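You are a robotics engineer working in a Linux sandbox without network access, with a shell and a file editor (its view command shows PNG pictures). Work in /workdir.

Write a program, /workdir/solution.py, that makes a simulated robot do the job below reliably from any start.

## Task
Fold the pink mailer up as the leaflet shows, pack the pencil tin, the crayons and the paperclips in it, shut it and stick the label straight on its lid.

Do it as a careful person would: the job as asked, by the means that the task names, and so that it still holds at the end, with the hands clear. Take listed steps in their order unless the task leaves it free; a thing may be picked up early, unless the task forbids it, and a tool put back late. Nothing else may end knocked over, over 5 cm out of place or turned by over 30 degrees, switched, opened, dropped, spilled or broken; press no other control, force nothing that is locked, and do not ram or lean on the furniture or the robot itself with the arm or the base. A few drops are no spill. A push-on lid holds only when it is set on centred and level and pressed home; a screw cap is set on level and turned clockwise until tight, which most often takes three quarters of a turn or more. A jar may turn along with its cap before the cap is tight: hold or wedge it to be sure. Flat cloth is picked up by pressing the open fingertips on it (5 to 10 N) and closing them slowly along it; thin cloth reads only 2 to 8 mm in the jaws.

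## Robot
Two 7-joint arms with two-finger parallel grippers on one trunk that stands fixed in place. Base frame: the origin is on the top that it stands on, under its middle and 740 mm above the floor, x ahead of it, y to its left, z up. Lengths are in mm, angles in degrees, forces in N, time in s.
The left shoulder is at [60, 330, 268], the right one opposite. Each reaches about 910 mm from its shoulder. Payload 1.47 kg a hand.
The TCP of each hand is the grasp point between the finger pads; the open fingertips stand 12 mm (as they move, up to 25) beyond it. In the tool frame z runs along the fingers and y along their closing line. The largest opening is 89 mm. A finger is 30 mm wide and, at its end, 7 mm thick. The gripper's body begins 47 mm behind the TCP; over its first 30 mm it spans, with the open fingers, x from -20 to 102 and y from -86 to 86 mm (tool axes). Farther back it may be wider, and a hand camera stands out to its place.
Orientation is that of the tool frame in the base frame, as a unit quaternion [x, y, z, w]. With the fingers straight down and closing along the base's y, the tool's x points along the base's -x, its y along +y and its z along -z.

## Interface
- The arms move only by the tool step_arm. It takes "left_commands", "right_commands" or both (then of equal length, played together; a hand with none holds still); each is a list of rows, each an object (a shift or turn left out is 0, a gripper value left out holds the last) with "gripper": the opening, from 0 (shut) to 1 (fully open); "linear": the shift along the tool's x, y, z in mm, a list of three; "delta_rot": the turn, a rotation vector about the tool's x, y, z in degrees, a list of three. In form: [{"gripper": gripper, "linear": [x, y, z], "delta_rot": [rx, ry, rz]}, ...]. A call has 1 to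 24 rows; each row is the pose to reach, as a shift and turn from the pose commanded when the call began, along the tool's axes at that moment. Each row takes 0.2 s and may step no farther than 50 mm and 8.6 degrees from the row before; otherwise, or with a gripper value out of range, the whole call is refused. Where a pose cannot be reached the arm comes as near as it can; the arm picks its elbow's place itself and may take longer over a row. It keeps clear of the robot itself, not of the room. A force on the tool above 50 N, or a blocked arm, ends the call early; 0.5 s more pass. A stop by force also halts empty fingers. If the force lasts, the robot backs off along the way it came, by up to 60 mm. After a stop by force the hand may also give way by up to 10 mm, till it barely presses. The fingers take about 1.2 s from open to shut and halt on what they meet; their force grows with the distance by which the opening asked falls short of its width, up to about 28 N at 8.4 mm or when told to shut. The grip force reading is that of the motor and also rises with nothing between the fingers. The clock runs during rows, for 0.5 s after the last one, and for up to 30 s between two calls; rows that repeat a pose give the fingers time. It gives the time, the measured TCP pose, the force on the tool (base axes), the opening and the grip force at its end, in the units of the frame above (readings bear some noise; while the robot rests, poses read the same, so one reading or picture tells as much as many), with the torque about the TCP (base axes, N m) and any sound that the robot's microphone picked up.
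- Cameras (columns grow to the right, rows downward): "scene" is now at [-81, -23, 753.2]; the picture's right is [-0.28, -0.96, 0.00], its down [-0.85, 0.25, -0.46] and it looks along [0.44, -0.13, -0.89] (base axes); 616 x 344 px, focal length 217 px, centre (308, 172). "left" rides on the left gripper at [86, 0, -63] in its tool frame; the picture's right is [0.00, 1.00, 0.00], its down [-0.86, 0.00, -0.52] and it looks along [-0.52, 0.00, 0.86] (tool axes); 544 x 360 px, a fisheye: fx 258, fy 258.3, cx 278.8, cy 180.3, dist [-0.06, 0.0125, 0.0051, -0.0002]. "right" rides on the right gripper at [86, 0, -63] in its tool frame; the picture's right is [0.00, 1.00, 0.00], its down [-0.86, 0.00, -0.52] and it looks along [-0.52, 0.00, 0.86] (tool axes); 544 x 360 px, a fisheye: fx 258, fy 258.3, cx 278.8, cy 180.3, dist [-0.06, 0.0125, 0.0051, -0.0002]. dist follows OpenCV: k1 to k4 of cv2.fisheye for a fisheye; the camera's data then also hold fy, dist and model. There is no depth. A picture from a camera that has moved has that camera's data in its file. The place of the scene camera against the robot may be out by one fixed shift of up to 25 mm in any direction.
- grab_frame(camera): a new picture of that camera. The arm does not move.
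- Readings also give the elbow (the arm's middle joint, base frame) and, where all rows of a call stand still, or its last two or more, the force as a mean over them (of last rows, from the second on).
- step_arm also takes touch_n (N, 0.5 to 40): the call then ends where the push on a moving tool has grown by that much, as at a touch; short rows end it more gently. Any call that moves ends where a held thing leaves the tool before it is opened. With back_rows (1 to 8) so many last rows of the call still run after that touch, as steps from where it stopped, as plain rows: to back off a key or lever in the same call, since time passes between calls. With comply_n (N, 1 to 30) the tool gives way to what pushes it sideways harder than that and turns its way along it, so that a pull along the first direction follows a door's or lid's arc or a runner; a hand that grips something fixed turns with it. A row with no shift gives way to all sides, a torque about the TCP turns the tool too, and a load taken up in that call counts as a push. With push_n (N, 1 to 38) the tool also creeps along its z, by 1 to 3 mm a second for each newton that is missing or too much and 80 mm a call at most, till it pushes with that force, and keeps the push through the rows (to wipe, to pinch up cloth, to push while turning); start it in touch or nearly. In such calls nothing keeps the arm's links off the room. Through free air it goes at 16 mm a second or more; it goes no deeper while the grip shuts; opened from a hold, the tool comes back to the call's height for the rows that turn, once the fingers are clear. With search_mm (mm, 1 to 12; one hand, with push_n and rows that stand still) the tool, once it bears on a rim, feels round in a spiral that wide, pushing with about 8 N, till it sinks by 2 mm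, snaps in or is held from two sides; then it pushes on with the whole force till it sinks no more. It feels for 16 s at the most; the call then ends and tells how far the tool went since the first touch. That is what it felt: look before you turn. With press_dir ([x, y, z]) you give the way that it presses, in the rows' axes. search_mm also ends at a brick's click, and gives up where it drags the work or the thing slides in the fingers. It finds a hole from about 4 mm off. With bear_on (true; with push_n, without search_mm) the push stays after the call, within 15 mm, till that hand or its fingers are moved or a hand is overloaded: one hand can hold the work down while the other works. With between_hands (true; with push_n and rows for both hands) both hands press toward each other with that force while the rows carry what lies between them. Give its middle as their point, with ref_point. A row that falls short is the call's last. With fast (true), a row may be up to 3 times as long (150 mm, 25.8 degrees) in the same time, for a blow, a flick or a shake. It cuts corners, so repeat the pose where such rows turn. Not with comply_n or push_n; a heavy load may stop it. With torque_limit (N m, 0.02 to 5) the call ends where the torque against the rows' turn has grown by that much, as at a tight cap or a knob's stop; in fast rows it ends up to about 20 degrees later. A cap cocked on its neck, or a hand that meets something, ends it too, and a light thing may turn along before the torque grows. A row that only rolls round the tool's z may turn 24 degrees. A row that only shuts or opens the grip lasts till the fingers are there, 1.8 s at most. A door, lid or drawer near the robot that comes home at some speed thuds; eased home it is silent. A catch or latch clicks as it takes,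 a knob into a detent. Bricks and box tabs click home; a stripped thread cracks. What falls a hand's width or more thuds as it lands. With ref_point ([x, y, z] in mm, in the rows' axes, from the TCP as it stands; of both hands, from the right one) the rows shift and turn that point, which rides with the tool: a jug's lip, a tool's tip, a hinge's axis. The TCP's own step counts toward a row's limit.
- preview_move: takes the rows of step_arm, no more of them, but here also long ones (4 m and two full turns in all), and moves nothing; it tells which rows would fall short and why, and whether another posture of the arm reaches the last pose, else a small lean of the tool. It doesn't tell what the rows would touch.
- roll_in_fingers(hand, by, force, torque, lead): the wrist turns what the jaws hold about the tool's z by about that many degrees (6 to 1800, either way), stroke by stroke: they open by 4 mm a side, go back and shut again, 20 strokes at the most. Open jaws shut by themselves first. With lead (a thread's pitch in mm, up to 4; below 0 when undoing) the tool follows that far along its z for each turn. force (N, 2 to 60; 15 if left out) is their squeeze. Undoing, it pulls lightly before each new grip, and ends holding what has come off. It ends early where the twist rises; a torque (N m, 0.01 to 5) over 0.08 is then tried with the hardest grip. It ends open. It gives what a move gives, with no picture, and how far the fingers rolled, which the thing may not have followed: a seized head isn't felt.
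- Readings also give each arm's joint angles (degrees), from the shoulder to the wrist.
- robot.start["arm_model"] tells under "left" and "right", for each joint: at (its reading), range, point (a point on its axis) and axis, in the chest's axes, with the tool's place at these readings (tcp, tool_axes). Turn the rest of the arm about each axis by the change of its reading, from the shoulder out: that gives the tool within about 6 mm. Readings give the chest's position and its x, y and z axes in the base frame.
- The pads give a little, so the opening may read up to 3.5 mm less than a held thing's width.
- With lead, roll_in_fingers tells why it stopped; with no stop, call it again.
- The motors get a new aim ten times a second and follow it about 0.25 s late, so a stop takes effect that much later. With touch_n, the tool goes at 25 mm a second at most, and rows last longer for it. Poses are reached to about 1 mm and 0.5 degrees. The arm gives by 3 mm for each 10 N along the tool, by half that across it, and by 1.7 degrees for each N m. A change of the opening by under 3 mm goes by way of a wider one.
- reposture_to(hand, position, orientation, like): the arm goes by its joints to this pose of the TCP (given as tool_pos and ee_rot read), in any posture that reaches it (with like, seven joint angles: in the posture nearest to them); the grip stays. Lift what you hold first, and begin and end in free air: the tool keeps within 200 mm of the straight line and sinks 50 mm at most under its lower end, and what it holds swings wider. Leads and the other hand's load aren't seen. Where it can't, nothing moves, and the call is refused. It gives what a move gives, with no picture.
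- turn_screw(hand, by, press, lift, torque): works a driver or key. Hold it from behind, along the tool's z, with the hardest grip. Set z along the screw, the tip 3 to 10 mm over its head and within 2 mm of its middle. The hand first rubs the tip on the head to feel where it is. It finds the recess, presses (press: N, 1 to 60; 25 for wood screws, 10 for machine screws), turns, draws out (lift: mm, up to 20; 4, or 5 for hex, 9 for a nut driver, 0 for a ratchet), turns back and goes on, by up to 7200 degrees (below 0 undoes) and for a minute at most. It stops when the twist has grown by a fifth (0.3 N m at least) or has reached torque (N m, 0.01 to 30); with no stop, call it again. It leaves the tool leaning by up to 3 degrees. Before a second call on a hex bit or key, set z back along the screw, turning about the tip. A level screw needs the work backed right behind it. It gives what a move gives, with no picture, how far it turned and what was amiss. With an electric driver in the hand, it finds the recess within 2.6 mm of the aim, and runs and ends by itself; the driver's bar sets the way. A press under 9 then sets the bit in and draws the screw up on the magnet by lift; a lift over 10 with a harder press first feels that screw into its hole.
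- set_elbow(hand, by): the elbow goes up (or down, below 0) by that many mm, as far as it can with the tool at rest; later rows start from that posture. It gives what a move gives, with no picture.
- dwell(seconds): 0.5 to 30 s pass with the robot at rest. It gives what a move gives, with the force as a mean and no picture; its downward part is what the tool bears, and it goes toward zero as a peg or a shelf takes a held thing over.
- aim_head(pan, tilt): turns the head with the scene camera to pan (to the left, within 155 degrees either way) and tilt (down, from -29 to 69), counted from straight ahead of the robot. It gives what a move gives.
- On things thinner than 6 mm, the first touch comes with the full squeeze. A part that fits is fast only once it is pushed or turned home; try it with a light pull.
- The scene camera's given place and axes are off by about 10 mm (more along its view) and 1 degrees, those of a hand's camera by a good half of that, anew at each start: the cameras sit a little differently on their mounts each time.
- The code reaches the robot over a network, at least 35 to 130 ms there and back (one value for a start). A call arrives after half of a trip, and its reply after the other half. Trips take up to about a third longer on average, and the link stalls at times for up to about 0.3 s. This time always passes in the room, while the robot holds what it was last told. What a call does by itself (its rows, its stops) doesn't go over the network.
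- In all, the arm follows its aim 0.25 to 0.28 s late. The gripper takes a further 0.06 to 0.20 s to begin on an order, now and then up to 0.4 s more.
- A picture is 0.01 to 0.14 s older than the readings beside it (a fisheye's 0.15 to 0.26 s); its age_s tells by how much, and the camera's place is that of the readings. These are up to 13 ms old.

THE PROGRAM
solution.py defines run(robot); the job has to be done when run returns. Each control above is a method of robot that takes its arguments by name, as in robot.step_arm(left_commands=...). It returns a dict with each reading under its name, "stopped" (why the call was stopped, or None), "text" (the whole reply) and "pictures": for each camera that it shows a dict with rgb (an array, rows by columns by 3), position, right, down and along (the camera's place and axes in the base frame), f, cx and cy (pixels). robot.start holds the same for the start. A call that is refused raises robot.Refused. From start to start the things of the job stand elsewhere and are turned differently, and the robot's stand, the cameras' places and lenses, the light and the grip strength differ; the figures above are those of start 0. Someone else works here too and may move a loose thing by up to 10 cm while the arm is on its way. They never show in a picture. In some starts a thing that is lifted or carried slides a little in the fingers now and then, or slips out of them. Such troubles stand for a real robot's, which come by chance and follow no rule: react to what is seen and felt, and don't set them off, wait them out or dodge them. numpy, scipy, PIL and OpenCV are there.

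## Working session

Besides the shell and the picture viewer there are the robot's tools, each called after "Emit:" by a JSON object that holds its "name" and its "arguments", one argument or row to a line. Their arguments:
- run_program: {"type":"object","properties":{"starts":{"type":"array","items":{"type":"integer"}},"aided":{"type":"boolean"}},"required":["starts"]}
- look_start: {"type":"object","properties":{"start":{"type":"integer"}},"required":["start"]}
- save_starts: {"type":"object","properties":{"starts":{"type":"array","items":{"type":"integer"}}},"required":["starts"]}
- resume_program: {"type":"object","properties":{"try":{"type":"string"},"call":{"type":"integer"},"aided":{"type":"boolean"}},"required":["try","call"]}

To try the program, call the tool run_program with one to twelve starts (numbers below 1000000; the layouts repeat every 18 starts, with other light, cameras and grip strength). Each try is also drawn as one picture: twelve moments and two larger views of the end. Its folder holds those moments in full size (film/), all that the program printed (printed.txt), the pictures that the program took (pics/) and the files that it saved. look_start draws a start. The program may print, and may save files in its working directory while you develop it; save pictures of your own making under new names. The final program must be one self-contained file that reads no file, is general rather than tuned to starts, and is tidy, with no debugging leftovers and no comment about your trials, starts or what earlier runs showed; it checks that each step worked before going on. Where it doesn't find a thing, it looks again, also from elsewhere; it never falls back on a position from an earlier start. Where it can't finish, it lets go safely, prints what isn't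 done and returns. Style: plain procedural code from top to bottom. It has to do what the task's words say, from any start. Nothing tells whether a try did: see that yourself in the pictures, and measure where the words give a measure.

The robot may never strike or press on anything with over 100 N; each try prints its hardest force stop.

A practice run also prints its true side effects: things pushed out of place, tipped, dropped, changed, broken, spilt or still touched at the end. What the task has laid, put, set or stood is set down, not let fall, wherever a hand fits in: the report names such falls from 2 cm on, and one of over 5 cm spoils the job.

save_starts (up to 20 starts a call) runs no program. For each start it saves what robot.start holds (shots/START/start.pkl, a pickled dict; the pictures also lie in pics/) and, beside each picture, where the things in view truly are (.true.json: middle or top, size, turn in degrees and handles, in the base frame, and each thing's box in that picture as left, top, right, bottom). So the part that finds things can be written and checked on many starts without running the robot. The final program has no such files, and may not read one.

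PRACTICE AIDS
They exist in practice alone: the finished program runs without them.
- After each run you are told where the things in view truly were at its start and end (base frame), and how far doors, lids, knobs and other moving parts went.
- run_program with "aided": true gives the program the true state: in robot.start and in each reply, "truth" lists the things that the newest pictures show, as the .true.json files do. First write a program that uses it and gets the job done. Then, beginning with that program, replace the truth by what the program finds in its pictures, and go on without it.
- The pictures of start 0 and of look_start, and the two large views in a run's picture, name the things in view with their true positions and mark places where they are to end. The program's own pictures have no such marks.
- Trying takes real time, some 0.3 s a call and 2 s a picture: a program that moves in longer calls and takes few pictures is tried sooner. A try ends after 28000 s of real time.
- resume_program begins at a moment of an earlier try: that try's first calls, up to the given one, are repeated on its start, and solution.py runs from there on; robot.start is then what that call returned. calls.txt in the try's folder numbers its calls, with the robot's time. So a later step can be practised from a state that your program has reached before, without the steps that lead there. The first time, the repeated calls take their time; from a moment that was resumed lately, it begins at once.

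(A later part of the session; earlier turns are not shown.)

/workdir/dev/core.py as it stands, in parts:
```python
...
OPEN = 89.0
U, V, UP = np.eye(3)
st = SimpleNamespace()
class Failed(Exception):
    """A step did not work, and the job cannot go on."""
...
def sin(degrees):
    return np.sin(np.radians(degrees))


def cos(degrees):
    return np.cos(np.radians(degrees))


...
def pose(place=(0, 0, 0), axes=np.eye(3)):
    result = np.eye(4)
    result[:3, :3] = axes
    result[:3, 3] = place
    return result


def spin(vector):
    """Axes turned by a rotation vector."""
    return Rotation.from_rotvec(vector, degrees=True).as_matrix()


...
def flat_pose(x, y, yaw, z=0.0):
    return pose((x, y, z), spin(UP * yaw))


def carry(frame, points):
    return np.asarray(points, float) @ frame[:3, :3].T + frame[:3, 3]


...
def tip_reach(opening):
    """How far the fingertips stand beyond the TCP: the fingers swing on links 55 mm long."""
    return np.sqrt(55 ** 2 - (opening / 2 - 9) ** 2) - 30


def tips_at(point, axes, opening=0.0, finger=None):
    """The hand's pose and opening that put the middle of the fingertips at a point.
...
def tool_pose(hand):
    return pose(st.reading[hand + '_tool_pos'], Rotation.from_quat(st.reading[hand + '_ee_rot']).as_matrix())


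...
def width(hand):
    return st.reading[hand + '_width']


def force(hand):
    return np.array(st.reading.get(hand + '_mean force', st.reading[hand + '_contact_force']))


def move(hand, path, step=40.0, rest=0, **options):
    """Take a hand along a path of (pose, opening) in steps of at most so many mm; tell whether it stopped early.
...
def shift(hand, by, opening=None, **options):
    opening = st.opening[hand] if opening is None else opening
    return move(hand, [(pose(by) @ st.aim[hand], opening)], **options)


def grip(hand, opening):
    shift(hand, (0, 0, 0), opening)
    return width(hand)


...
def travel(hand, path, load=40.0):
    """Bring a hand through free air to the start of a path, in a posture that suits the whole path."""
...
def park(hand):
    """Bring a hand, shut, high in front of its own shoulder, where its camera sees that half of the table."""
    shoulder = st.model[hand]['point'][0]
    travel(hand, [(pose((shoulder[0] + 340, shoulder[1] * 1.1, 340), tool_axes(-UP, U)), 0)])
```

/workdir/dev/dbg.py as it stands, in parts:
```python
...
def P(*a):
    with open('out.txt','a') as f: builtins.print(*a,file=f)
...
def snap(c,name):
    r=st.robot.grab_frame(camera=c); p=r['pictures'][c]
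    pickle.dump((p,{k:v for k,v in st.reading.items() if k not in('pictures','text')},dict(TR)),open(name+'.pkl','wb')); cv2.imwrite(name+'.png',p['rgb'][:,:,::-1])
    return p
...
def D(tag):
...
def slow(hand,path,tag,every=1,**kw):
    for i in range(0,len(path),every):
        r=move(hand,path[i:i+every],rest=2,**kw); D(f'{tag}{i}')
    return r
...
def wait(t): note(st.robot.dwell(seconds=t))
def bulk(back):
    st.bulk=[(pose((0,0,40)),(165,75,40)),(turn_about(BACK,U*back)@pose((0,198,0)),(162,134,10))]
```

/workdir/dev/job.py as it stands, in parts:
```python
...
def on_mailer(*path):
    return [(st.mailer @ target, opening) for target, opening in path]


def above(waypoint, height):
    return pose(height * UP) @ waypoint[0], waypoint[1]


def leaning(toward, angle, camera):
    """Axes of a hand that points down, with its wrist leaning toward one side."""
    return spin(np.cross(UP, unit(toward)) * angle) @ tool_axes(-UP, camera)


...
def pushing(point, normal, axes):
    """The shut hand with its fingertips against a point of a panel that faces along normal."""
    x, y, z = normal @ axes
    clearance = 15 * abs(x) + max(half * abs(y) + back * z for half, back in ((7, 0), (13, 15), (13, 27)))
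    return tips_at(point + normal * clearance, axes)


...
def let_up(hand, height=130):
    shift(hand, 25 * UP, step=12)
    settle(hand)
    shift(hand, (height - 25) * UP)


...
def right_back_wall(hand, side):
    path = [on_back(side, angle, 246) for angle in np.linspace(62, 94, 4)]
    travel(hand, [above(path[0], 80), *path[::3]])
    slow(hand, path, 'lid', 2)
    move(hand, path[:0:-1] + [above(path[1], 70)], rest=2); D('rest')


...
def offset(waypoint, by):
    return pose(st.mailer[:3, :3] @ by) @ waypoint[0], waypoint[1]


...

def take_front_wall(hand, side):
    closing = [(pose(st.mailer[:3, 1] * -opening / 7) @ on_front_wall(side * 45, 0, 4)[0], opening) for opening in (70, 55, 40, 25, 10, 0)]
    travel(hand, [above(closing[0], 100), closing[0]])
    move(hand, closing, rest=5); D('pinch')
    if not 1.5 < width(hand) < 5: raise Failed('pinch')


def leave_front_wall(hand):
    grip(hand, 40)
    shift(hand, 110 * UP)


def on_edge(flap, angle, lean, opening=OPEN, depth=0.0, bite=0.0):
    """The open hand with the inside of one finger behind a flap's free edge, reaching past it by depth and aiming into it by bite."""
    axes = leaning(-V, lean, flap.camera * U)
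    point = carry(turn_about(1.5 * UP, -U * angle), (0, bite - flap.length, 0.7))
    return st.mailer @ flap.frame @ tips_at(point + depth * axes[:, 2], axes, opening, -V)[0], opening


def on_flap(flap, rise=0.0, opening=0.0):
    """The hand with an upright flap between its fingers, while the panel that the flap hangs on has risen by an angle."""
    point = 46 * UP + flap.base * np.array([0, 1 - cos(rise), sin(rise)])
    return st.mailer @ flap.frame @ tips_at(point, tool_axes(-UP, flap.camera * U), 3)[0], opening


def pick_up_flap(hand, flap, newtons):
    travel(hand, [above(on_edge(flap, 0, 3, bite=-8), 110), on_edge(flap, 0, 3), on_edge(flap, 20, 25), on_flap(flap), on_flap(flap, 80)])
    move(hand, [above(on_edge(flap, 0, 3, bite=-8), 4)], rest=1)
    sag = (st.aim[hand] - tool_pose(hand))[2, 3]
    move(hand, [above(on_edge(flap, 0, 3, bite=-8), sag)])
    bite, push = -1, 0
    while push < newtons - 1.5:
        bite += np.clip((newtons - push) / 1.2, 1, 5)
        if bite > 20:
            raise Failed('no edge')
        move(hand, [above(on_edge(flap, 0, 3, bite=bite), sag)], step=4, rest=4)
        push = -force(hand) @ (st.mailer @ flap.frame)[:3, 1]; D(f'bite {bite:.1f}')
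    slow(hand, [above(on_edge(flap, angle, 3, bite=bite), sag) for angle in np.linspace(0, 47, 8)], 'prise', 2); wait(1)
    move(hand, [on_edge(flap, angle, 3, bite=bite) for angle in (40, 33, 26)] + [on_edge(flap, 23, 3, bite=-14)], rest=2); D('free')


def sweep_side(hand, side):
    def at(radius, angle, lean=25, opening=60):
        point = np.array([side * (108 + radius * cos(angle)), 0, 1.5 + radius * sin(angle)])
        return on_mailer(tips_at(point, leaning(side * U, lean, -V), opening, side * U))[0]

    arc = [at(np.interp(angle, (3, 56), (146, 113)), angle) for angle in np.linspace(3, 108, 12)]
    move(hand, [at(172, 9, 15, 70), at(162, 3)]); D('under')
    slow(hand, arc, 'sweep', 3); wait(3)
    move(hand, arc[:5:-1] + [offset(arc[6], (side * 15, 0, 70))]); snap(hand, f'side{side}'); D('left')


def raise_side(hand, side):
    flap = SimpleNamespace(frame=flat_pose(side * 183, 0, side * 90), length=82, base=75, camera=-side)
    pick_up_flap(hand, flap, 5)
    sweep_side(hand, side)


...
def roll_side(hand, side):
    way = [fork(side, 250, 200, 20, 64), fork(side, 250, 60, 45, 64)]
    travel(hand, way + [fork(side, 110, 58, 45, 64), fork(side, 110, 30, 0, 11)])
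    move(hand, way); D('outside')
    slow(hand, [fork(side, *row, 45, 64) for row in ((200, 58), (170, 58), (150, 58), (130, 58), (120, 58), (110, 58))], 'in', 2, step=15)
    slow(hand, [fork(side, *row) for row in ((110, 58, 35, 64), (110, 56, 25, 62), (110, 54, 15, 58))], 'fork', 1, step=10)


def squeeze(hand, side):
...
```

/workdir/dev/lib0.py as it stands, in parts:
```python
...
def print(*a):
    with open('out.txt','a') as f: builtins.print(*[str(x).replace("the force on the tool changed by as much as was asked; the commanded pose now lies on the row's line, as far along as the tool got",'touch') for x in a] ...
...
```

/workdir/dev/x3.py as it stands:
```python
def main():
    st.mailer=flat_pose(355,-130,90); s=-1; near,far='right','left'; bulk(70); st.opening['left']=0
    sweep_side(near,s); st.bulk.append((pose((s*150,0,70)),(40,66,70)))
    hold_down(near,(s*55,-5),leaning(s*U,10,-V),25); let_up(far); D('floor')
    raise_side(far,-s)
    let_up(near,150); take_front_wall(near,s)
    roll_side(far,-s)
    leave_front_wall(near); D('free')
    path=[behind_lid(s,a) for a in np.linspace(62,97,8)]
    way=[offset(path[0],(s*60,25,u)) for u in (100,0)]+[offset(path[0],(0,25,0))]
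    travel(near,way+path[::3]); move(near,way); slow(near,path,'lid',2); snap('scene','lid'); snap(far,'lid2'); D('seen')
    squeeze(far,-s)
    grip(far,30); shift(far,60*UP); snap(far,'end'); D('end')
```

Emit:
{"name": "run_program", "arguments": {
  "starts": [18,36,54],
  "aided": true
}}

```text
start 18: the program ran to its end; ended at 276 s after 137 calls; force stops 0; side effects: order box is still touched; order box right inner is still touched; picture: runs/038_start18/film.png
truly, at the start (base frame, mm): pink mailer middle [274.0, -97.0, 2.0], turned 91.0 degrees; pencil tin middle [30.0, -553.0, 8.0], turned -59.0 degrees; pink mailer inside top [270.0, -97.0, 3.0], turned 91.0 degrees; crayons middle [338.0, -481.0, 9.0], turned -88.0 degrees; paperclips middle [188.0, -430.0, 8.0], turned 61.0 degrees; label middle [266.0, 286.0, 75.0], turned 62.0 degrees; pink mailer front wall middle [376.0, -94.0, 2.0], turned to 0.0 degrees (shut 90.0, open 0.0); pink mailer right front ear middle [371.0, 39.0, 2.0], turned to -0.0 degrees (shut 90.0, open 0.0); pink mailer left front ear middle [378.0, -228.0, 2.0], turned to -0.0 degrees (shut 90.0, open 0.0); pink mailer right outer wall middle [271.0, 49.0, 2.0], turned to -0.0 degrees (shut 90.0, open 0.0); pink mailer right wall top middle [270.0, 90.0, 2.0], turned to 0.0 degrees (shut 90.0, open 0.0); pink mailer left outer wall middle [278.0, -243.0, 2.0], turned to -0.0 degrees (shut 90.0, open 0.0); pink mailer right inner wall middle [269.0, 130.0, 2.0], turned to 0.0 degrees (shut 90.0, open 0.0); pink mailer left wall top middle [279.0, -284.0, 2.0], turned to 0.0 degrees (shut 90.0, open 0.0); pink mailer back wall middle [173.0, -100.0, 2.0], turned to -0.0 degrees (shut 90.0, open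 0.0); pink mailer right back ear middle [171.0, 34.0, 2.0], turned to 0.0 degrees (shut 90.0, open 0.0)
truly, at the end (base frame, mm): pink mailer middle [365.0, -128.0, 2.0], turned 89.0 degrees; pencil tin middle [30.0, -553.0, 8.0], turned -59.0 degrees; pink mailer inside top [361.0, -128.0, 3.0], turned 89.0 degrees; crayons middle [338.0, -481.0, 9.0], turned -88.0 degrees; paperclips middle [188.0, -430.0, 8.0], turned 61.0 degrees; label middle [266.0, 286.0, 75.0], turned 62.0 degrees; pink mailer right wall top middle [368.0, 59.0, 2.0], turned to -0.0 degrees (shut 90.0, open 0.0); pink mailer right inner wall middle [368.0, 99.0, 2.0], turned to 0.0 degrees (shut 90.0, open 0.0); pink mailer right outer wall middle [367.0, 18.0, 2.0], turned to 0.0 degrees (shut 90.0, open 0.0); pink mailer left back ear middle [316.0, -233.0, 45.0], turned to 89.0 degrees (shut 90.0, open 0.0); pink mailer left front ear middle [406.0, -236.0, 42.0], turned to 84.7 degrees (shut 90.0, open 0.0); pink mailer left outer wall middle [363.0, -265.0, 26.0], turned to 41.3 degrees (shut 90.0, open 0.0); pink mailer front wall middle [436.0, -129.0, 38.0], turned to 79.3 degrees (shut 90.0, open 0.0); pink mailer back wall middle [290.0, -127.0, 37.0], turned to 72.2 degrees (shut 90.0, open 0.0); pink mailer right back ear middle [319.0, -22.0, 45.0], turned to 89.6 degrees (shut 90.0, open 0.0); pink mailer right front ear middle [409.0, -21.0, 42.0], turned to 85.0 degrees (shut 90.0, open 0.0)
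truly, parts that move: pink mailer front wall turns from 90 (shut) to 0 (open) degrees: 0 at the start, 0 to 139 on the way, 79.3 at the end; pink mailer right front ear turns from 90 (shut) to 0 (open) degrees: -0 at the start, -6.4 to 148.6 on the way, 85 at the end; pink mailer left front ear turns from 90 (shut) to 0 (open) degrees: -0 at the start, -6.4 to 147.9 on the way, 84.7 at the end; pink mailer right outer wall turns from 90 (shut) to 0 (open) degrees: -0 at the start, -0.1 to 1.4 on the way, 0 at the end; pink mailer right wall top turns from 90 (shut) to 0 (open) degrees: 0 at the start, 0 to 1.4 on the way, -0 at the end; pink mailer left outer wall turns from 90 (shut) to 0 (open) degrees: -0 at the start, -0.1 to 80.1 on the way, 41.3 at the end; pink mailer right inner wall turns from 90 (shut) to 0 (open) degrees: 0 at the start, 0 to 0.1 on the way, 0 at the end; pink mailer left wall top turns from 90 (shut) to 0 (open) degrees: 0 at the start, 0 to 15.3 on the way, 3.5 at the end

start 36: the program ran to its end; ended at 93 s after 46 calls; force stops 1, the hardest at 50 N; side effects: order box left side is still touched; order box left roll is still touched; picture: runs/038_start36/film.png
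truly, at the start (base frame, mm): pink mailer middle [274.0, -97.0, 2.0], turned 91.0 degrees; pencil tin middle [30.0, -553.0, 8.0], turned -59.0 degrees; pink mailer inside top [270.0, -97.0, 3.0], turned 91.0 degrees; crayons middle [338.0, -481.0, 9.0], turned -88.0 degrees; paperclips middle [189.0, -430.0, 8.0], turned 61.0 degrees; label middle [266.0, 286.0, 75.0], turned 62.0 degrees; pink mailer right front ear middle [371.0, 39.0, 2.0], turned to -0.0 degrees (shut 90.0, open 0.0); pink mailer front wall middle [376.0, -94.0, 2.0], turned to 0.0 degrees (shut 90.0, open 0.0); pink mailer right outer wall middle [271.0, 49.0, 2.0], turned to -0.0 degrees (shut 90.0, open 0.0); pink mailer right wall top middle [270.0, 90.0, 2.0], turned to 0.0 degrees (shut 90.0, open 0.0); pink mailer right inner wall middle [269.0, 130.0, 2.0], turned to 0.0 degrees (shut 90.0, open 0.0); pink mailer left front ear middle [378.0, -228.0, 2.0], turned to -0.0 degrees (shut 90.0, open 0.0); pink mailer right back ear middle [171.0, 34.0, 2.0], turned to 0.0 degrees (shut 90.0, open 0.0); pink mailer left outer wall middle [278.0, -243.0, 2.0], turned to -0.0 degrees (shut 90.0, open 0.0); pink mailer back wall middle [173.0, -100.0, 2.0], turned to -0.0 degrees (shut 90.0, open 0.0); pink mailer left wall top middle [279.0, -284.0, 2.0], turned to 0.0 degrees (shut 90.0, open 0.0)
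truly, at the end (base frame, mm): pink mailer middle [263.0, -96.0, 2.0], turned 91.0 degrees; pencil tin middle [30.0, -553.0, 8.0], turned -59.0 degrees; pink mailer inside top [259.0, -96.0, 3.0], turned 91.0 degrees; crayons middle [338.0, -481.0, 9.0], turned -88.0 degrees; paperclips middle [189.0, -430.0, 8.0], turned 61.0 degrees; label middle [266.0, 286.0, 75.0], turned 62.0 degrees; pink mailer left wall top middle [265.0, -283.0, 1.0], turned to 1.4 degrees (shut 90.0, open 0.0); pink mailer left inner wall middle [266.0, -323.0, 2.0], turned to -0.0 degrees (shut 90.0, open 0.0); pink mailer left outer wall middle [265.0, -242.0, 1.0], turned to -0.1 degrees (shut 90.0, open 0.0); pink mailer left front ear middle [365.0, -229.0, 6.0], turned to 0.0 degrees (shut 90.0, open 0.0); pink mailer left back ear middle [165.0, -231.0, 2.0], turned to 0.2 degrees (shut 90.0, open 0.0); pink mailer front wall middle [364.0, -95.0, 6.0], turned to 6.6 degrees (shut 90.0, open 0.0); pink mailer right front ear middle [362.0, 39.0, 6.0], turned to 0.0 degrees (shut 90.0, open 0.0); pink mailer right outer wall middle [262.0, 50.0, 2.0], turned to 0.2 degrees (shut 90.0, open 0.0); pink mailer right wall top middle [261.0, 91.0, 2.0], turned to -0.0 degrees (shut 90.0, open 0.0); pink mailer back wall middle [162.0, -97.0, 2.0], turned to -0.0 degrees (shut 90.0, open 0.0)
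truly, parts that move: pink mailer right front ear turns from 90 (shut) to 0 (open) degrees: -0 at the start, -0 to -0 on the way, 0 at the end; pink mailer front wall turns from 90 (shut) to 0 (open) degrees: 0 at the start, 0 to 9 on the way, 6.6 at the end; pink mailer right outer wall turns from 90 (shut) to 0 (open) degrees: -0 at the start, -0 to 0.2 on the way, 0.2 at the end; pink mailer right wall top turns from 90 (shut) to 0 (open) degrees: 0 at the start, 0 to 0 on the way, -0 at the end; pink mailer right inner wall turns from 90 (shut) to 0 (open) degrees: 0 at the start, 0 to 0 on the way, -0 at the end; pink mailer left front ear turns from 90 (shut) to 0 (open) degrees: -0 at the start, -0 to -0 on the way, 0 at the end; pink mailer right back ear turns from 90 (shut) to 0 (open) degrees: 0 at the start, 0 to 0.1 on the way, 0.1 at the end; pink mailer left outer wall turns from 90 (shut) to 0 (open) degrees: -0 at the start, -0.1 to 0.1 on the way, -0.1 at the end

start 54: the program ran to its end; ended at 89 s after 45 calls; force stops 1, the hardest at 50 N; side effects: order box left side is still touched; picture: runs/038_start54/film.png
truly, at the start (base frame, mm): pink mailer middle [274.0, -97.0, 2.0], turned 91.0 degrees; pencil tin middle [30.0, -553.0, 8.0], turned -59.0 degrees; pink mailer inside top [270.0, -97.0, 3.0], turned 91.0 degrees; crayons middle [338.0, -481.0, 9.0], turned -88.0 degrees; paperclips middle [189.0, -430.0, 8.0], turned 61.0 degrees; label middle [266.0, 286.0, 75.0], turned 62.0 degrees; pink mailer right front ear middle [371.0, 39.0, 2.0], turned to -0.0 degrees (shut 90.0, open 0.0); pink mailer front wall middle [376.0, -94.0, 2.0], turned to 0.0 degrees (shut 90.0, open 0.0); pink mailer right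 outer wall middle [271.0, 49.0, 2.0], turned to -0.0 degrees (shut 90.0, open 0.0); pink mailer right wall top middle [270.0, 90.0, 2.0], turned to 0.0 degrees (shut 90.0, open 0.0); pink mailer right inner wall middle [269.0, 130.0, 2.0], turned to 0.0 degrees (shut 90.0, open 0.0); pink mailer left front ear middle [378.0, -228.0, 2.0], turned to -0.0 degrees (shut 90.0, open 0.0); pink mailer right back ear middle [171.0, 34.0, 2.0], turned to 0.0 degrees (shut 90.0, open 0.0); pink mailer left outer wall middle [278.0, -243.0, 2.0], turned to -0.0 degrees (shut 90.0, open 0.0); pink mailer back wall middle [173.0, -100.0, 2.0], turned to -0.0 degrees (shut 90.0, open 0.0)
truly, at the end (base frame, mm): pink mailer middle [265.0, -97.0, 2.0], turned 91.0 degrees; pencil tin middle [30.0, -553.0, 8.0], turned -59.0 degrees; pink mailer inside top [261.0, -97.0, 3.0], turned 91.0 degrees; crayons middle [338.0, -481.0, 9.0], turned -88.0 degrees; paperclips middle [189.0, -430.0, 8.0], turned 61.0 degrees; label middle [266.0, 286.0, 75.0], turned 62.0 degrees; pink mailer left wall top middle [269.0, -284.0, 1.0], turned to 1.4 degrees (shut 90.0, open 0.0); pink mailer left inner wall middle [269.0, -324.0, 2.0], turned to -0.0 degrees (shut 90.0, open 0.0); pink mailer left outer wall middle [268.0, -243.0, 1.0], turned to -0.1 degrees (shut 90.0, open 0.0); pink mailer left front ear middle [368.0, -229.0, 7.0], turned to -0.0 degrees (shut 90.0, open 0.0); pink mailer left back ear middle [168.0, -233.0, 2.0], turned to 0.2 degrees (shut 90.0, open 0.0); pink mailer front wall middle [366.0, -95.0, 7.0], turned to 7.9 degrees (shut 90.0, open 0.0); pink mailer right front ear middle [363.0, 38.0, 7.0], turned to 0.0 degrees (shut 90.0, open 0.0); pink mailer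 right outer wall middle [263.0, 49.0, 2.0], turned to 0.4 degrees (shut 90.0, open 0.0); pink mailer right wall top middle [262.0, 90.0, 2.0], turned to -0.1 degrees (shut 90.0, open 0.0); pink mailer back wall middle [164.0, -99.0, 2.0], turned to -0.0 degrees (shut 90.0, open 0.0)
truly, parts that move: pink mailer right front ear turns from 90 (shut) to 0 (open) degrees: -0 at the start, -0 to -0 on the way, 0 at the end; pink mailer front wall turns from 90 (shut) to 0 (open) degrees: 0 at the start, 0 to 10.8 on the way, 7.9 at the end; pink mailer right outer wall turns from 90 (shut) to 0 (open) degrees: -0 at the start, -0 to 0.4 on the way, 0.4 at the end; pink mailer right wall top turns from 90 (shut) to 0 (open) degrees: 0 at the start, -0.1 to 0 on the way, -0.1 at the end; pink mailer right inner wall turns from 90 (shut) to 0 (open) degrees: 0 at the start, -0.1 to 0 on the way, -0.1 at the end; pink mailer left front ear turns from 90 (shut) to 0 (open) degrees: -0 at the start, -0 to -0 on the way, -0 at the end; pink mailer right back ear turns from 90 (shut) to 0 (open) degrees: 0 at the start, 0 to 0.3 on the way, 0.3 at the end; pink mailer left outer wall turns from 90 (shut) to 0 (open) degrees: -0 at the start, -0.1 to 0.4 on the way, -0.1 at the end
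```

```bash
cd /workdir && ./o +18 36 170
```

```text
16:51
runs/038_start36
Traceback (most recent call last):
  File "solution.py", line 635, in run
    try: main()
         ~~~~^^
  File "solution.py", line 699, in main
    raise_back_wall(far,-s); bulk(65)
    ~~~~~~~~~~~~~~~^^^^^^^^
  File "solution.py", line 465, in raise_back_wall
    travel(hand, [above(clear, 90), clear, *path[::3]])
    ~~~~~~^^^^^^^^^^^^^^^^^^^^^^^^^^^^^^^^^^^^^^^^^^^^^
  File "solution.py", line 333, in travel
    raise Failed(f'the {hand} hand cannot reach its work')
<run_path>.Failed: the left hand cannot reach its work

end 92.7 real 113 cpu 1
```

```bash
cd /workdir && ./o +1 36 170 | head -12; ./o +1 54 170 | head -8;  ./o +17 18 170 | grep -v '^ *[~^]'
```

```text
16:52
runs/038_start36
#9 19s hold d(-0,-0,-0.1)  L[3,0,20]w0 R[0,0,0]w0
#14 29s bite 4.0 d(-0,-0,-0.1) F2 L[1,-0,24]w0 R[-1,-6,-0]w89
#15 31s bite 8.1 d(-0,1,-0.3) F2 L[2,2,25]w0 R[-2,-10,0]w89
#16 34s prised d(-0,1,-0.3) F8 L[2,2,25]w0 R[-0,-0,0]w89
  #18 STOP stopped in row 10 (left hand): the force on the tool passed its limit at 50 N (the readings are from after the stop); the commande
#18 38s pinch d(-0,10,-0.9) F9 L[-0,0,1]w0 R[0,0,-0]w45
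#22 44s hop d(-0,10,-1.0) F9 L[3,0,18]w0 R[0,0,-0]w45
#23 46s lift0 d(-0,10,-0.9) F9 L[1,0,21]w0 R[-0,0,0]w0
#24 48s lift5 d(-0,10,-0.9) F9 L[1,-0,21]w0 R[0,0,-0]w0
#25 52s lifted d(-0,10,-0.9) F9 L[1,-0,21]w0 R[0,0,-0]w0
16:52
runs/038_start54
#9 19s hold d(-0,-0,-0.1)  L[3,0,21]w0 R[0,-0,0]w0
#14 28s bite 4.0 d(-0,-0,-0.1)  L[2,0,25]w0 R[-0,-17,-7]w89
#15 32s prised d(-0,1,-0.1) F10 L[3,1,26]w0 R[-0,0,0]w89
  #17 STOP stopped in row 9 (left hand): the force on the tool passed its limit at 50 N (the readings are from after the stop); the commanded
#17 35s pinch d(0,8,-0.5) F11 L[2,0,2]w0 R[1,0,0]w54
#21 41s hop d(-0,8,-0.5) F11 L[2,0,17]w0 R[-0,-0,0]w54
16:52
runs/038_start18
#50 99s behind d(-0,0,0.0) B27 -t2 L[-0,0,0]w89 R[-0,0,30]w0
#51 104s held d(-0,-1,0.0) B134~ L7 -t2 +w2 L[-0,0,0]w89 R[0,0,30]w0
#52 108s rest d(-0,-1,0.0) F80 B66~ -t2 +w2 L[-0,0,0]w89 R[0,-1,28]w0
#56 117s lid0 d(-0,-1,0.0) F80 B89~ L2 -t2 +w1 L[-0,0,0]w0 R[0,0,31]w0
#57 119s lid5 d(-0,-1,0.0) F80 B131~ L5 -t2 +w1 L[-0,-0,0]w0 R[0,0,31]w0
#58 121s crease0 d(-0,-1,0.0) F80 B132 L4 -t2 +w1 L[0,0,0]w0 R[0,0,31]w0
#59 123s crease1 d(-0,-1,0.0) F80 B127 -t2 +w1 L[-0,1,1]w0 R[0,0,30]w0
#60 124s crease2 d(-0,-1,0.0) F80 B133 -t2 +w1 L[0,1,1]w0 R[0,0,31]w0
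#61 125s crease3 d(-0,-1,-0.2) F80 B137 -be-3 -t2 +be-2 L[1,3,3]w0 R[0,0,30]w0
#62 126s crease4 d(-0,-2,-0.5) F80 B141 -be-8 -t2 +be-8 L[3,6,7]w0 R[0,0,30]w0
#63 128s crease5 d(-0,-2,-0.8) F80 B144 -be-15 -t2 +be-15 L[2,8,10]w0 R[0,0,30]w0
#64 129s crease6 d(-0,-3,-0.7) F80 B147 -be-23 -t2 +be-23 L[5,11,17]w0 R[0,0,30]w0
#65 133s held d(-0,-3,-0.7) F80 B150 -be-35 -t2 +be-35 L[2,6,11]w0 R[0,0,30]w0
#68 140s rest d(-0,-3,-0.7) F80 B88 L2 -be-16 -t2 L[0,0,0]w0 R[0,0,30]w0
#73 151s ear d(-0,-3,-0.6) B88 -be-15 -t2 +be-15 L[0,0,-0]w0 R[-0,0,31]w0
#74 154s ear0 d(-0,-3,-0.8) B87~ -be-15 -t2 +be39 L[1,0,-0]w0 R[0,-0,30]w0
#75 156s ear6 d(-0,-3,-0.8) B73 -be-15 -t2 +be157 L[0,-0,0]w0 R[0,0,30]w0
#76 160s held d(-0,-3,-0.6) B72 -be-15 -t2 +be156 L[0,-0,0]w0 R[0,-0,30]w0
#77 162s rest d(-0,-3,-0.6) B72~ -be-15 -t2 +be90 L[-0,0,0]w0 R[0,0,30]w0
#78 164s ear d(-0,-3,-0.6) B72~ -be-15 -t2 +be90 L[-0,-0,-0]w0 R[-0,0,29]w0
#79 167s ear0 d(-0,-3,-0.6) B72~ -be-15 -t2 +fe65 +be90 L[0,-0,0]w0 R[0,-0,30]w0
#80 169s ear6 d(-0,-3,-0.6) F75 B72~ -be-15 -t2 +fe149 +be90 L[-0,0,0]w0 R[0,0,30]w0
#81 172s held d(-0,-3,-0.6) F75 B72~ -be-15 -t2 +fe148 +be90 L[0,0,0]w0 R[-0,0,30]w0
#82 175s rest d(-0,-3,-0.6) B72~ -be-15 -t2 +fe85 +be90 L[0,0,0]w0 R[-0,0,30]w0
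#83 175s seen d(-0,-3,-0.6) B72~ -be-15 -t2 +fe85 +be90 +w1 L[0,0,0]w0 R[-0,0,30]w0
#86 181s hold3 d(-0,-3,-0.6) B72~ -be-15 -t2 +fe85 +be90 +t1 L[2,3,22]w0 R[0,0,30]w0
#91 193s ear d(-0,-3,-0.6) B72~ -be-15 -t1 +fe85 +be90 +t1 +w1 L[1,1,29]w0 R[-0,0,0]w0
#92 195s ear0 d(-0,-3,-0.6) B83~ -be46 -t1 +fe85 +be90 +t1 L[1,1,30]w0 R[-1,0,-0]w0
#93 198s ear6 d(-0,-3,-0.8) B73 -be155 +fe85 +be90 +t1 L[1,1,30]w0 R[-0,-0,0]w0
#94 201s held d(-0,-3,-0.8) B73 -be155 +fe85 +be90 +t1 L[1,1,29]w0 R[-0,-0,0]w0
#95 204s rest d(-0,-3,-0.8) B72~ -be89 -t1 +fe85 +be90 +t1 L[1,1,30]w0 R[-0,0,0]w0
#96 206s ear d(-0,-3,-0.8) B72~ -t1 +fe85 +be90 +t1 +w1 L[0,1,29]w0 R[-0,0,-1]w0
#97 208s ear0 d(-0,-3,-0.8) B72~ -fe67 -be89 -t1 +fe85 +be90 +t1 L[1,1,29]w0 R[-0,-0,0]w0
#98 211s ear6 d(-0,-3,-0.7) F74 B72~ -fe148 -be89 -t1 +fe85 +be90 +t1 L[1,1,29]w0 R[-0,0,0]w0
#99 214s held d(-0,-3,-0.7) F74 B72~ -fe148 -be89 -t1 +fe85 +be90 +t1 L[1,1,29]w0 R[-0,0,0]w0
#100 217s rest d(-0,-3,-0.8) B72~ -fe85 -be89 -t1 +fe85 +be90 +t1 L[1,1,29]w0 R[-0,0,0]w0
#101 217s seen d(-0,-3,-0.8) B72~ -fe85 -be89 -t1 +fe85 +be90 +t1 L[1,1,29]w0 R[-0,0,0]w0
#106 227s bite 3.2 d(-0,-3,-0.8) B72~ -fe85 -be89 -t1 +fe85 +be90 +t1 L[1,1,29]w0 R[-2,0,2]w89
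#107 229s bite 5.5 d(-0,-3,-0.8) B72~ -fe85 -be89 -t1 +fe85 +be90 +t1 L[1,1,29]w0 R[-8,-1,1]w89
#108 230s prise0 d(-0,-2,-0.8) B73~ -fe85 -be89 -t2 -i2 +fe85 +be90 +t1 L[1,1,29]w0 R[-8,-1,0]w89
#109 231s prise2 d(-0,-2,-0.9) B73~ -fe85 -be89 -t10 -i10 +fe85 +be90 +t1 L[1,1,29]w0 R[-10,0,2]w89
#110 233s prise4 d(-0,-2,-0.9) B73~ -fe85 -be89 -t15 -i20 +fe85 +be90 +t1 L[1,1,29]w0 R[-9,-1,4]w89
#111 234s prise6 d(-0,-2,-0.9) B73~ -fe85 -be89 -t14 -i36 +fe85 +be90 +t1 L[1,1,29]w0 R[-6,-0,4]w89
#113 238s free d(-0,-2,-0.9) B73~ -fe85 -be89 -i16 +fe85 +be90 +t1 L[1,1,29]w0 R[-0,-0,0]w89
#114 239s under d(-0,-2,-0.9) B73~ -fe85 -be89 -i16 +fe85 +be90 +t1 L[2,1,30]w0 R[-0,0,0]w60
#115 240s sweep0 d(-0,-3,-0.9) B73~ -fe85 -be89 -o8 -t9 -i30 +fe85 +be90 +t1 L[2,1,29]w0 R[-1,0,0]w60
#116 242s sweep3 d(-0,-3,-0.9) B73~ -fe85 -be89 -o25 -t15 -i48 +fe85 +be90 +t1 L[2,1,29]w0 R[-1,-0,1]w60
#117 244s sweep6 d(-0,-3,-0.9) B72~ -fe85 -be89 -t15 -i58 +fe85 +be90 +t1 L[1,1,29]w0 R[-1,-0,1]w60
#118 245s sweep9 d(-0,-3,-0.9) B72~ -be89 -o80 -t14 -i59 +fe85 +be90 +t1 L[1,1,29]w0 R[-0,-0,1]w60
#121 251s left d(-0,-3,-0.9) B72~ -be89 -t4 -i32 +fe85 +be90 +t1 +w1 L[1,0,30]w0 R[0,0,-0]w60
#128 262s floor d(-0,-2,-0.8) F79 B72 -fe85 -be89 -o41 -t4 -i32 +fe85 +be90 +w1 L[-0,-0,-0]w0 R[-0,5,26]w0
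#133 269s bite 3.2 d(-0,-3,-0.8) F79 B72 -fe85 -be89 -o41 -t4 +be90 L[0,-0,0]w89 R[-0,5,26]w0
#134 271s bite 6.8 d(-0,-3,-0.8) F79 B72 -fe85 -be89 -o41 -t4 +be90 L[-0,-0,0]w89 R[-0,4,26]w0
#135 272s bite 11.2 d(-0,-3,-0.8) F79 B72 -fe85 -be89 -o41 -t4 +be90 L[-0,0,0]w89 R[-0,5,26]w0
#136 274s bite 15.4 d(-0,-3,-0.8) F79 B72 -fe85 -be89 -o41 -t4 +be90 L[0,-0,-0]w89 R[-0,5,26]w0
#137 276s bite 19.4 d(-0,-3,-0.8) F79 B72 -fe85 -be89 -o41 +fe85 +be90 L[0,-0,0]w89 R[-0,5,25]w0
Traceback (most recent call last):
  File "solution.py", line 635, in run
    try: main()
  File "solution.py", line 706, in main
    raise_side(far,-s); st.bulk.append((pose((-s*150,0,70)),(40,66,70)))
  File "solution.py", line 571, in raise_side
    pick_up_flap(hand, flap, 5)
  File "solution.py", line 551, in pick_up_flap
    raise Failed('no edge')
<run_path>.Failed: no edge

end 276.1 real 435 cpu 3
```

```bash
cd /workdir && cat > dev/zz.py <<'E'
import pickle,sys,numpy as np
sys.path.insert(0,'/workdir'); import solution as S
from scipy.spatial.transform import Rotation as R
def show(run,hand,ns):
    L=pickle.load(open(f'/workdir/runs/{run}/log.pkl','rb'))
    for n,name,kw,r in L:
        if n in ns and hand+'_tool_pos' in r:
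            T=S.pose(r[hand+'_tool_pos'],R.from_quat(r[hand+'_ee_rot']).as_matrix()); w=min(r[hand+'_width'],89); z=S.tip_reach(w)
            c=S.carry(T,[(x,y,z) for y in (-w/2-7,-w/2,w/2,w/2+7) for x in (-15,15)])[:,2].reshape(4,2).min(1)
            print(run,hand,n,'tip z',c.round(1),'F',r.get(hand+'_mean force',r[hand+'_contact_force']),'T',r[hand+'_wrist_torque'],'w',r[hand+'_width'],r[hand+'_tool_pos'][:2])
if __name__=='__main__':
  for run in ('032_start0','038_start18','038_start36','038_start54'):
    show(run,'left',[14]); show(run,'right',[12,13,14,15])
  show('038_start18','left',[130,131,132,133,134]); show('034_start0','left',[18,19,20,21]); show('038_start18','right',[104,105,106,107])
E
python dev/zz.py
```

```text
032_start0 left 14 tip z [2.6 2.6 2.6 2.7] F [-0.51, 0.8, 24.98] T [0.06, 0.02, -0.01] w 0.2 [226.7, -101.5]
032_start0 right 12 tip z [4.1 4.5 9.3 9.6] F [0.0, 0.6, 0.4] T [0.01, 0.03, 0.01] w 88.3 [377.8, -124.5]
032_start0 right 13 tip z [-0.   0.3  5.1  5.5] F [-1.2, 0.1, 0.1] T [-0.02, -0.01, 0.01] w 88.3 [378.1, -124.2]
032_start0 right 14 tip z [1.5 1.8 5.9 6.2] F [6.72, -0.33, -0.47] T [-0.03, -0.04, -0.03] w 88.7 [369.8, -124.3]
032_start0 right 15 tip z [2.9 3.1 6.8 7.1] F [11.09, -1.33, -0.18] T [-0.11, -0.12, -0.06] w 89.4 [369.3, -124.1]
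038_start18 left 14 tip z [2.5 2.5 2.5 2.6] F [-0.19, 2.88, 25.77] T [0.1, 0.01, 0.0] w 0.0 [227.0, -101.6]
038_start18 right 12 tip z [4.1 4.5 9.1 9.5] F [0.5, 0.6, 0.1] T [0.02, -0.01, -0.02] w 88.6 [376.0, -125.7]
038_start18 right 13 tip z [0.  0.4 5.  5.4] F [-0.3, 0.4, -0.4] T [0.05, 0.01, 0.03] w 88.6 [376.0, -125.6]
038_start18 right 14 tip z [2.7 3.  6.9 7.2] F [7.68, -1.13, -0.71] T [-0.04, -0.1, -0.01] w 89.2 [370.0, -124.6]
038_start18 right 15 tip z [3.6 3.9 7.4 7.7] F [10.4, -0.81, -0.15] T [-0.1, -0.08, -0.03] w 89.2 [369.2, -125.0]
038_start36 left 14 tip z [2.4 2.4 2.4 2.5] F [0.4, 1.93, 24.66] T [0.1, -0.01, -0.03] w 0.0 [225.5, -100.4]
038_start36 right 12 tip z [ 5.1  5.5 10.  10.3] F [-0.6, -0.2, -0.3] T [-0.01, -0.02, -0.02] w 88.8 [380.1, -123.4]
038_start36 right 13 tip z [-0.1  0.3  4.8  5.1] F [0.8, -0.3, 0.0] T [-0.01, 0.0, 0.01] w 88.8 [379.0, -123.6]
038_start36 right 14 tip z [2.4 2.7 6.6 6.9] F [6.08, -0.89, -0.51] T [0.0, -0.01, 0.01] w 88.8 [369.8, -123.9]
038_start36 right 15 tip z [3.3 3.6 6.8 7.1] F [10.79, -2.06, 0.1] T [-0.04, -0.13, -0.07] w 89.1 [367.6, -124.0]
038_start54 left 14 tip z [2.5 2.5 2.5 2.6] F [-0.44, 2.5, 25.79] T [0.11, 0.03, 0.0] w 0.0 [225.6, -103.6]
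038_start54 right 12 tip z [ 6.1  6.5 11.1 11.5] F [-0.4, 0.5, -0.5] T [-0.02, -0.04, 0.03] w 88.6 [376.3, -124.2]
038_start54 right 13 tip z [0.  0.4 5.  5.4] F [0.1, 1.0, -0.5] T [-0.02, 0.0, 0.04] w 88.6 [376.9, -125.1]
038_start54 right 14 tip z [0.1 0.4 4.1 4.4] F [17.55, 0.07, -6.97] T [-0.07, 0.12, -0.09] w 89.0 [374.5, -124.6]
038_start54 right 15 tip z [50.6 51.  55.6 56. ] F [-0.19, -0.01, 0.26] T [-0.01, -0.01, 0.0] w 88.7 [343.6, -125.0]
038_start18 left 130 tip z [110.3 110.7 115.3 115.7] F [-0.1, 1.0, 0.3] T [0.02, 0.0, 0.03] w 89.0 [361.9, 101.4]
038_start18 left 131 tip z [1.4 1.8 6.2 6.5] F [0.0, 0.5, 0.0] T [0.0, 0.02, 0.02] w 89.0 [359.4, 101.9]
038_start18 left 132 tip z [1.5 1.9 6.5 6.9] F [-0.6, -0.2, 0.5] T [-0.02, 0.02, -0.03] w 89.0 [360.2, 102.0]
038_start18 left 133 tip z [3.1 3.5 7.9 8.2] F [0.54, 0.65, 0.03] T [-0.01, -0.05, -0.01] w 89.0 [361.1, 90.2]
038_start18 left 134 tip z [3.3 3.7 8.1 8.4] F [0.14, -0.23, 0.0] T [0.0, -0.01, 0.02] w 89.0 [361.2, 86.7]
034_start0 left 18 tip z [4.6 4.9 9.6 9.9] F [0.5, -0.3, -0.3] T [0.02, 0.02, 0.01] w 88.7 [354.2, 100.2]
034_start0 left 19 tip z [0.9 1.3 5.9 6.2] F [-0.4, 0.8, -0.2] T [-0.01, 0.0, -0.02] w 88.7 [354.7, 99.7]
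034_start0 left 20 tip z [0.3 0.7 5.1 5.4] F [0.43, 2.11, 0.02] T [-0.01, 0.02, -0.03] w 88.7 [354.8, 88.6]
034_start0 left 21 tip z [-0.   0.3  4.6  4.9] F [0.57, 6.23, 0.54] T [0.12, -0.02, -0.06] w 88.7 [354.8, 88.4]
038_start18 right 104 tip z [12.5 12.2  7.5  7.2] F [1.2, -1.2, 0.4] T [-0.04, 0.01, -0.02] w 88.7 [361.8, -358.8]
038_start18 right 105 tip z [5.5 5.2 0.5 0.2] F [1.3, 0.0, -0.4] T [-0.02, -0.02, 0.03] w 88.7 [363.3, -358.6]
038_start18 right 106 tip z [4.9 4.6 0.3 0. ] F [-0.14, -2.24, 2.69] T [-0.18, 0.04, -0.01] w 88.7 [363.1, -347.6]
038_start18 right 107 tip z [4.7 4.4 0.3 0. ] F [1.47, -8.3, 1.66] T [-0.18, 0.02, 0.04] w 88.7 [363.2, -347.2]
```

```bash
cd /workdir
python - <<'E'
s=open('dev/job.py').read()
a=s.index('def pick_up_flap'); b=s.index('def sweep_side')
s=s[:a]+'''def tip_height(hand):
    half = width(hand) / 2 + 7
    corners = [(x, y, tip_reach(min(width(hand), OPEN))) for x in (-15, 15) for y in (-half, half)]
    return carry(tool_pose(hand), corners)[:, 2].min()


def feel_edge(hand, flap, newtons):
    """Skim the table with one fingertip till it pushes on a flap's edge; give the bite and the height aimed at."""
    lift = 3.0
    for bite, height in ((-18, 2.0), (-13, 1.2), (-8, 0.8), (-3, -0.4)):
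        move(hand, [above(on_edge(flap, 0, 4, bite=bite), lift)], rest=1); P(f'   z{tip_height(hand):.1f}')
        lift += height - tip_height(hand)
    push = 0
    while push < newtons - 1.5 and bite < 22 and force(hand)[2] < 15:
        bite += np.clip((newtons - push) / 1.3, 1, 6) + 2 * (bite < 0)
        move(hand, [above(on_edge(flap, 0, 4, bite=bite), lift)], step=4, rest=3)
        push = -force(hand) @ (st.mailer @ flap.frame)[:3, 1] - 0.4 * max(force(hand)[2], 0); D(f'bite {bite:.1f} z{tip_height(hand):.1f}')
    return bite, lift + max(force(hand)[2], 0) / 3


def prise(hand, flap, newtons):
    """Lift a flat flap by one fingertip that pushes on its edge, far enough for its crease to take a set."""
    outside = on_edge(flap, 0, 4, bite=-24)
    travel(hand, [above(outside, 110), on_edge(flap, 0, 4), on_edge(flap, 20, 25), on_flap(flap), on_flap(flap, 80)])
    for attempt in range(4):
        move(hand, [above(outside, 50), above(outside, 5)])
        bite, lift = feel_edge(hand, flap, newtons)
        arc = [above(on_edge(flap, angle, 4, bite=bite + newtons * angle / 250), lift) for angle in np.linspace(0, 47, 9)]
        move(hand, arc, rest=8); D('prised')
        if -force(hand) @ (st.mailer @ flap.frame)[:3, 1] > 1.3:
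            move(hand, [on_edge(flap, angle, 4, bite=bite) for angle in (40, 33, 26)] + [on_edge(flap, 23, 4, bite=-14)])
            return
    raise Failed('a flap could not be lifted')


'''+s[b:]
s=s.replace("pick_up_flap(hand, flap, 5)","prise(hand, flap, 5.5)")
s+='''

def lid_frames(lid, tuck):
    """Frames on the lid's crease and on the tuck flap's: z runs along the panel, and y out of its outer face."""
    first = pose((0, 64, 76.5), spin(U * lid))
    return first, first @ pose(125 * UP, spin(U * tuck))


def crease_tuck_flap(hand, side):
    def at(lid, tuck, opening, back=0):
        axes = leaning(side * U, 55, side * U)
        return st.mailer @ lid_frames(lid, tuck)[1] @ tips_at((side * 62, 0, 42) - back * axes[:, 2], axes, 3)[0], opening

    fold = [at(-angle / 14, angle, 0) for angle in np.linspace(0, 130, 14)]
    travel(hand, [at(0, 0, 70, 100), *fold[::4], fold[-1]])
    move(hand, [at(0, 0, 70)]); grip(hand, 0); D('tuck pinched')
    slow(hand, fold, 'tuck', 5); wait(3)
    move(hand, fold[:8:-1] + [at(0, 76, 0)]); grip(hand, 25); move(hand, [at(0, 76, 25, 100)]); D('tuck left')


def behind_wing(side, angle):
    along, normal = np.array([side * cos(angle), -sin(angle), 0]), np.array([side * sin(angle), cos(angle), 0])
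    axes = spin(-side * np.interp(angle, (20, 150), (0, 58)) * UP) @ leaning(side * U, 72, UP)
    point = [side * 97, 64 - 10 * cos(angle), 146] + 48 * along + 1.5 * normal
    return on_mailer(pushing(point, normal, axes))[0]


def fold_wing(hand, side):
    path = [behind_wing(side, angle) for angle in np.linspace(0, 170, 14)]
    way = [offset(path[0], (side * out, 40, up)) for out, up in ((60, 60), (0, 0))]
    travel(hand, way + path[1::4])
    move(hand, way); slow(hand, path, 'wing', 5); wait(4); D('held')
    move(hand, path[:5:-1] + [offset(path[6], (side * 50, 0, 40))]); snap(hand, f'wing{side}'); D('rest')


def over_lid(side, lid, radius, lean, opening):
    """The hand astride the tuck flap's crease, with its rear fingertip on the lid."""
    point = carry(lid_frames(lid, 0)[0], (side * 20, 1.5, radius))
    return on_mailer(tips_at(point, leaning(-V, lean, side * U), opening, V))[0]


def tucking(side, lid, tuck, lean):
    """The same, with its front fingertip on the tuck flap."""
    first, second = lid_frames(lid, tuck)
    _, depth, radius = carry(np.linalg.inv(first) @ second, (0, 1.5, 45))
    opening = (1.5 - depth) / cos(lid - lean)
    return over_lid(side, lid, radius - opening * sin(lid - lean), lean, opening)


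def shut_lid(hand, side):
    first = over_lid(side, 0, 108, -33, 60)
    way = [offset(first, (0, 35, up)) for up in (80, 0)] + [first]
    path = [tucking(side, *row) for row in ((3, 85, -27), (6, 98, -18), (10, 108, -10), (20, 113, -2), (30, 113, 4), (40, 113, 10), (50, 113, 15), (56, 113, 18), (62, 113, 20), (67, 110, 20))]
    home = [over_lid(side, *row) for row in ((72, 64, 16, 80), (80, 68, 10, 84), (88, 70, 0, 84), (89, 72, -10, 80), (89, 85, -10, 40), (89, 105, -10, 0))]
    travel(hand, way + path[::3] + home[::2])
    move(hand, way); D('astride')
    slow(hand, path, 'shut', 1, step=15); snap(hand, 'tucked')
    slow(hand, home, 'home', 1, step=15)
    shift(hand, (0, 0, 0), rest=10, push_n=10); D('pressed')
    let_up(hand); wait(3); snap(hand, 'shut'); snap('scene', 'shut2'); D('shut')
'''
open('dev/job.py','w').write(s)
open('dev/x3.py','w').write('''def main():
    st.mailer=flat_pose(365,-128,89.2); s=-1; near,far='right','left'; bulk(75); st.opening['right']=0; st.bulk.append((pose((s*150,0,70)),(40,66,70)))
    raise_side(far,-s); st.bulk.append((pose((-s*150,0,70)),(40,66,70)))
    right_back_wall(far,-s)
    let_up(near,150); take_front_wall(near,s)
    roll_side(far,-s)
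    squeeze(far,-s)
    leave_front_wall(near)
    roll_side(near,s); squeeze(near,s); bulk(90)
    grip(near,30); shift(near,110*UP); snap(near,'end'); D('end')
    take_front_wall(near,s)
    grip(far,30); shift(far,110*UP); snap(far,'end2'); D('end')
    crease_tuck_flap(far,-s); fold_wing(far,-s)
    leave_front_wall(near); park(near); take_front_wall(far,-s)
    fold_wing(near,s); park(near); leave_front_wall(far)
    shut_lid(far,-s)
''')
E
sed -i 's/^def take_front_wall(hand, side):/def take_front_wall(hand, side, lean=4):/; s/on_front_wall(side \* 45, 0, 4)/on_front_wall(side * 45, 0, lean)/' dev/job.py
sed -i 's/^    take_front_wall(near,s)$/    take_front_wall(near,s,20)/; s/take_front_wall(far,-s)/take_front_wall(far,-s,20)/' dev/x3.py
./b core job dbg x3; python dev/fake.py 18
```

```text
16:58:50
prise left [368. 117. 126.] [ 34. -10.  -0. 147.   5.  41.  29.] margin 45
right_back_wall left [164. -60. 311.] [ 15. -25.  49. 118.  19.  79. 148.] margin 48
take_front_wall right [ 438. -176.  170.] [ 21.  -8.  -0. 137.   5.  51. 108.] margin 60
roll_side left [383.  99. 230.] [ 25. -16.  -0. 136.  24.  59.  13.] margin 59
roll_side right [ 377. -355.  230.] [-19. -21.   2. 138.  19.  76. -22.] margin 53
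take_front_wall right [ 438. -182.  169.] [ 16. -11.  -3. 141.  26.  48.  87.] margin 60
crease_tuck_flap left [303.  37. 315.] [ 30. -41.  -1. 154.  62.  54.  85.] margin 49
   z3.2
   z2.0
   z1.2
   z0.8
_of(target[:3, :3] @ axes.transpose(0, 2, 1)))
                       ~~~~~~~^^^^^^^^^^^^^^^^^^^^^^^^^^^^^^^^^^^^^^^^^^
  File "/workdir/solution.py", line 62, in spin_of
    return Rotation.from_matrix(axes).as_rotvec(degrees=True)
           ~~~~~~~~~~~~~~~~~~~~^^^^^^
  File "scipy/spatial/transform/_rotation.pyx", line 1159, in scipy.spatial.transform._rotation.Rotation.from_matrix
    u, s, vh = gufunc(a, signature=signature)
               ~~~~~~^^^^^^^^^^^^^^^^^^^^^^^^
    raise LinAlgError("SVD did not converge")
numpy.linalg.LinAlgError: SVD did not converge

end 86.20000000000051 real 2 cpu 3
/workdir/solution.py:38: RuntimeWarning: invalid value encountered in divide
  return vector / np.linalg.norm(vector)
numpy/linalg/_linalg.py:2431: RuntimeWarning: invalid value encountered in det
  r = _umath_linalg.det(a, signature=signature)
```

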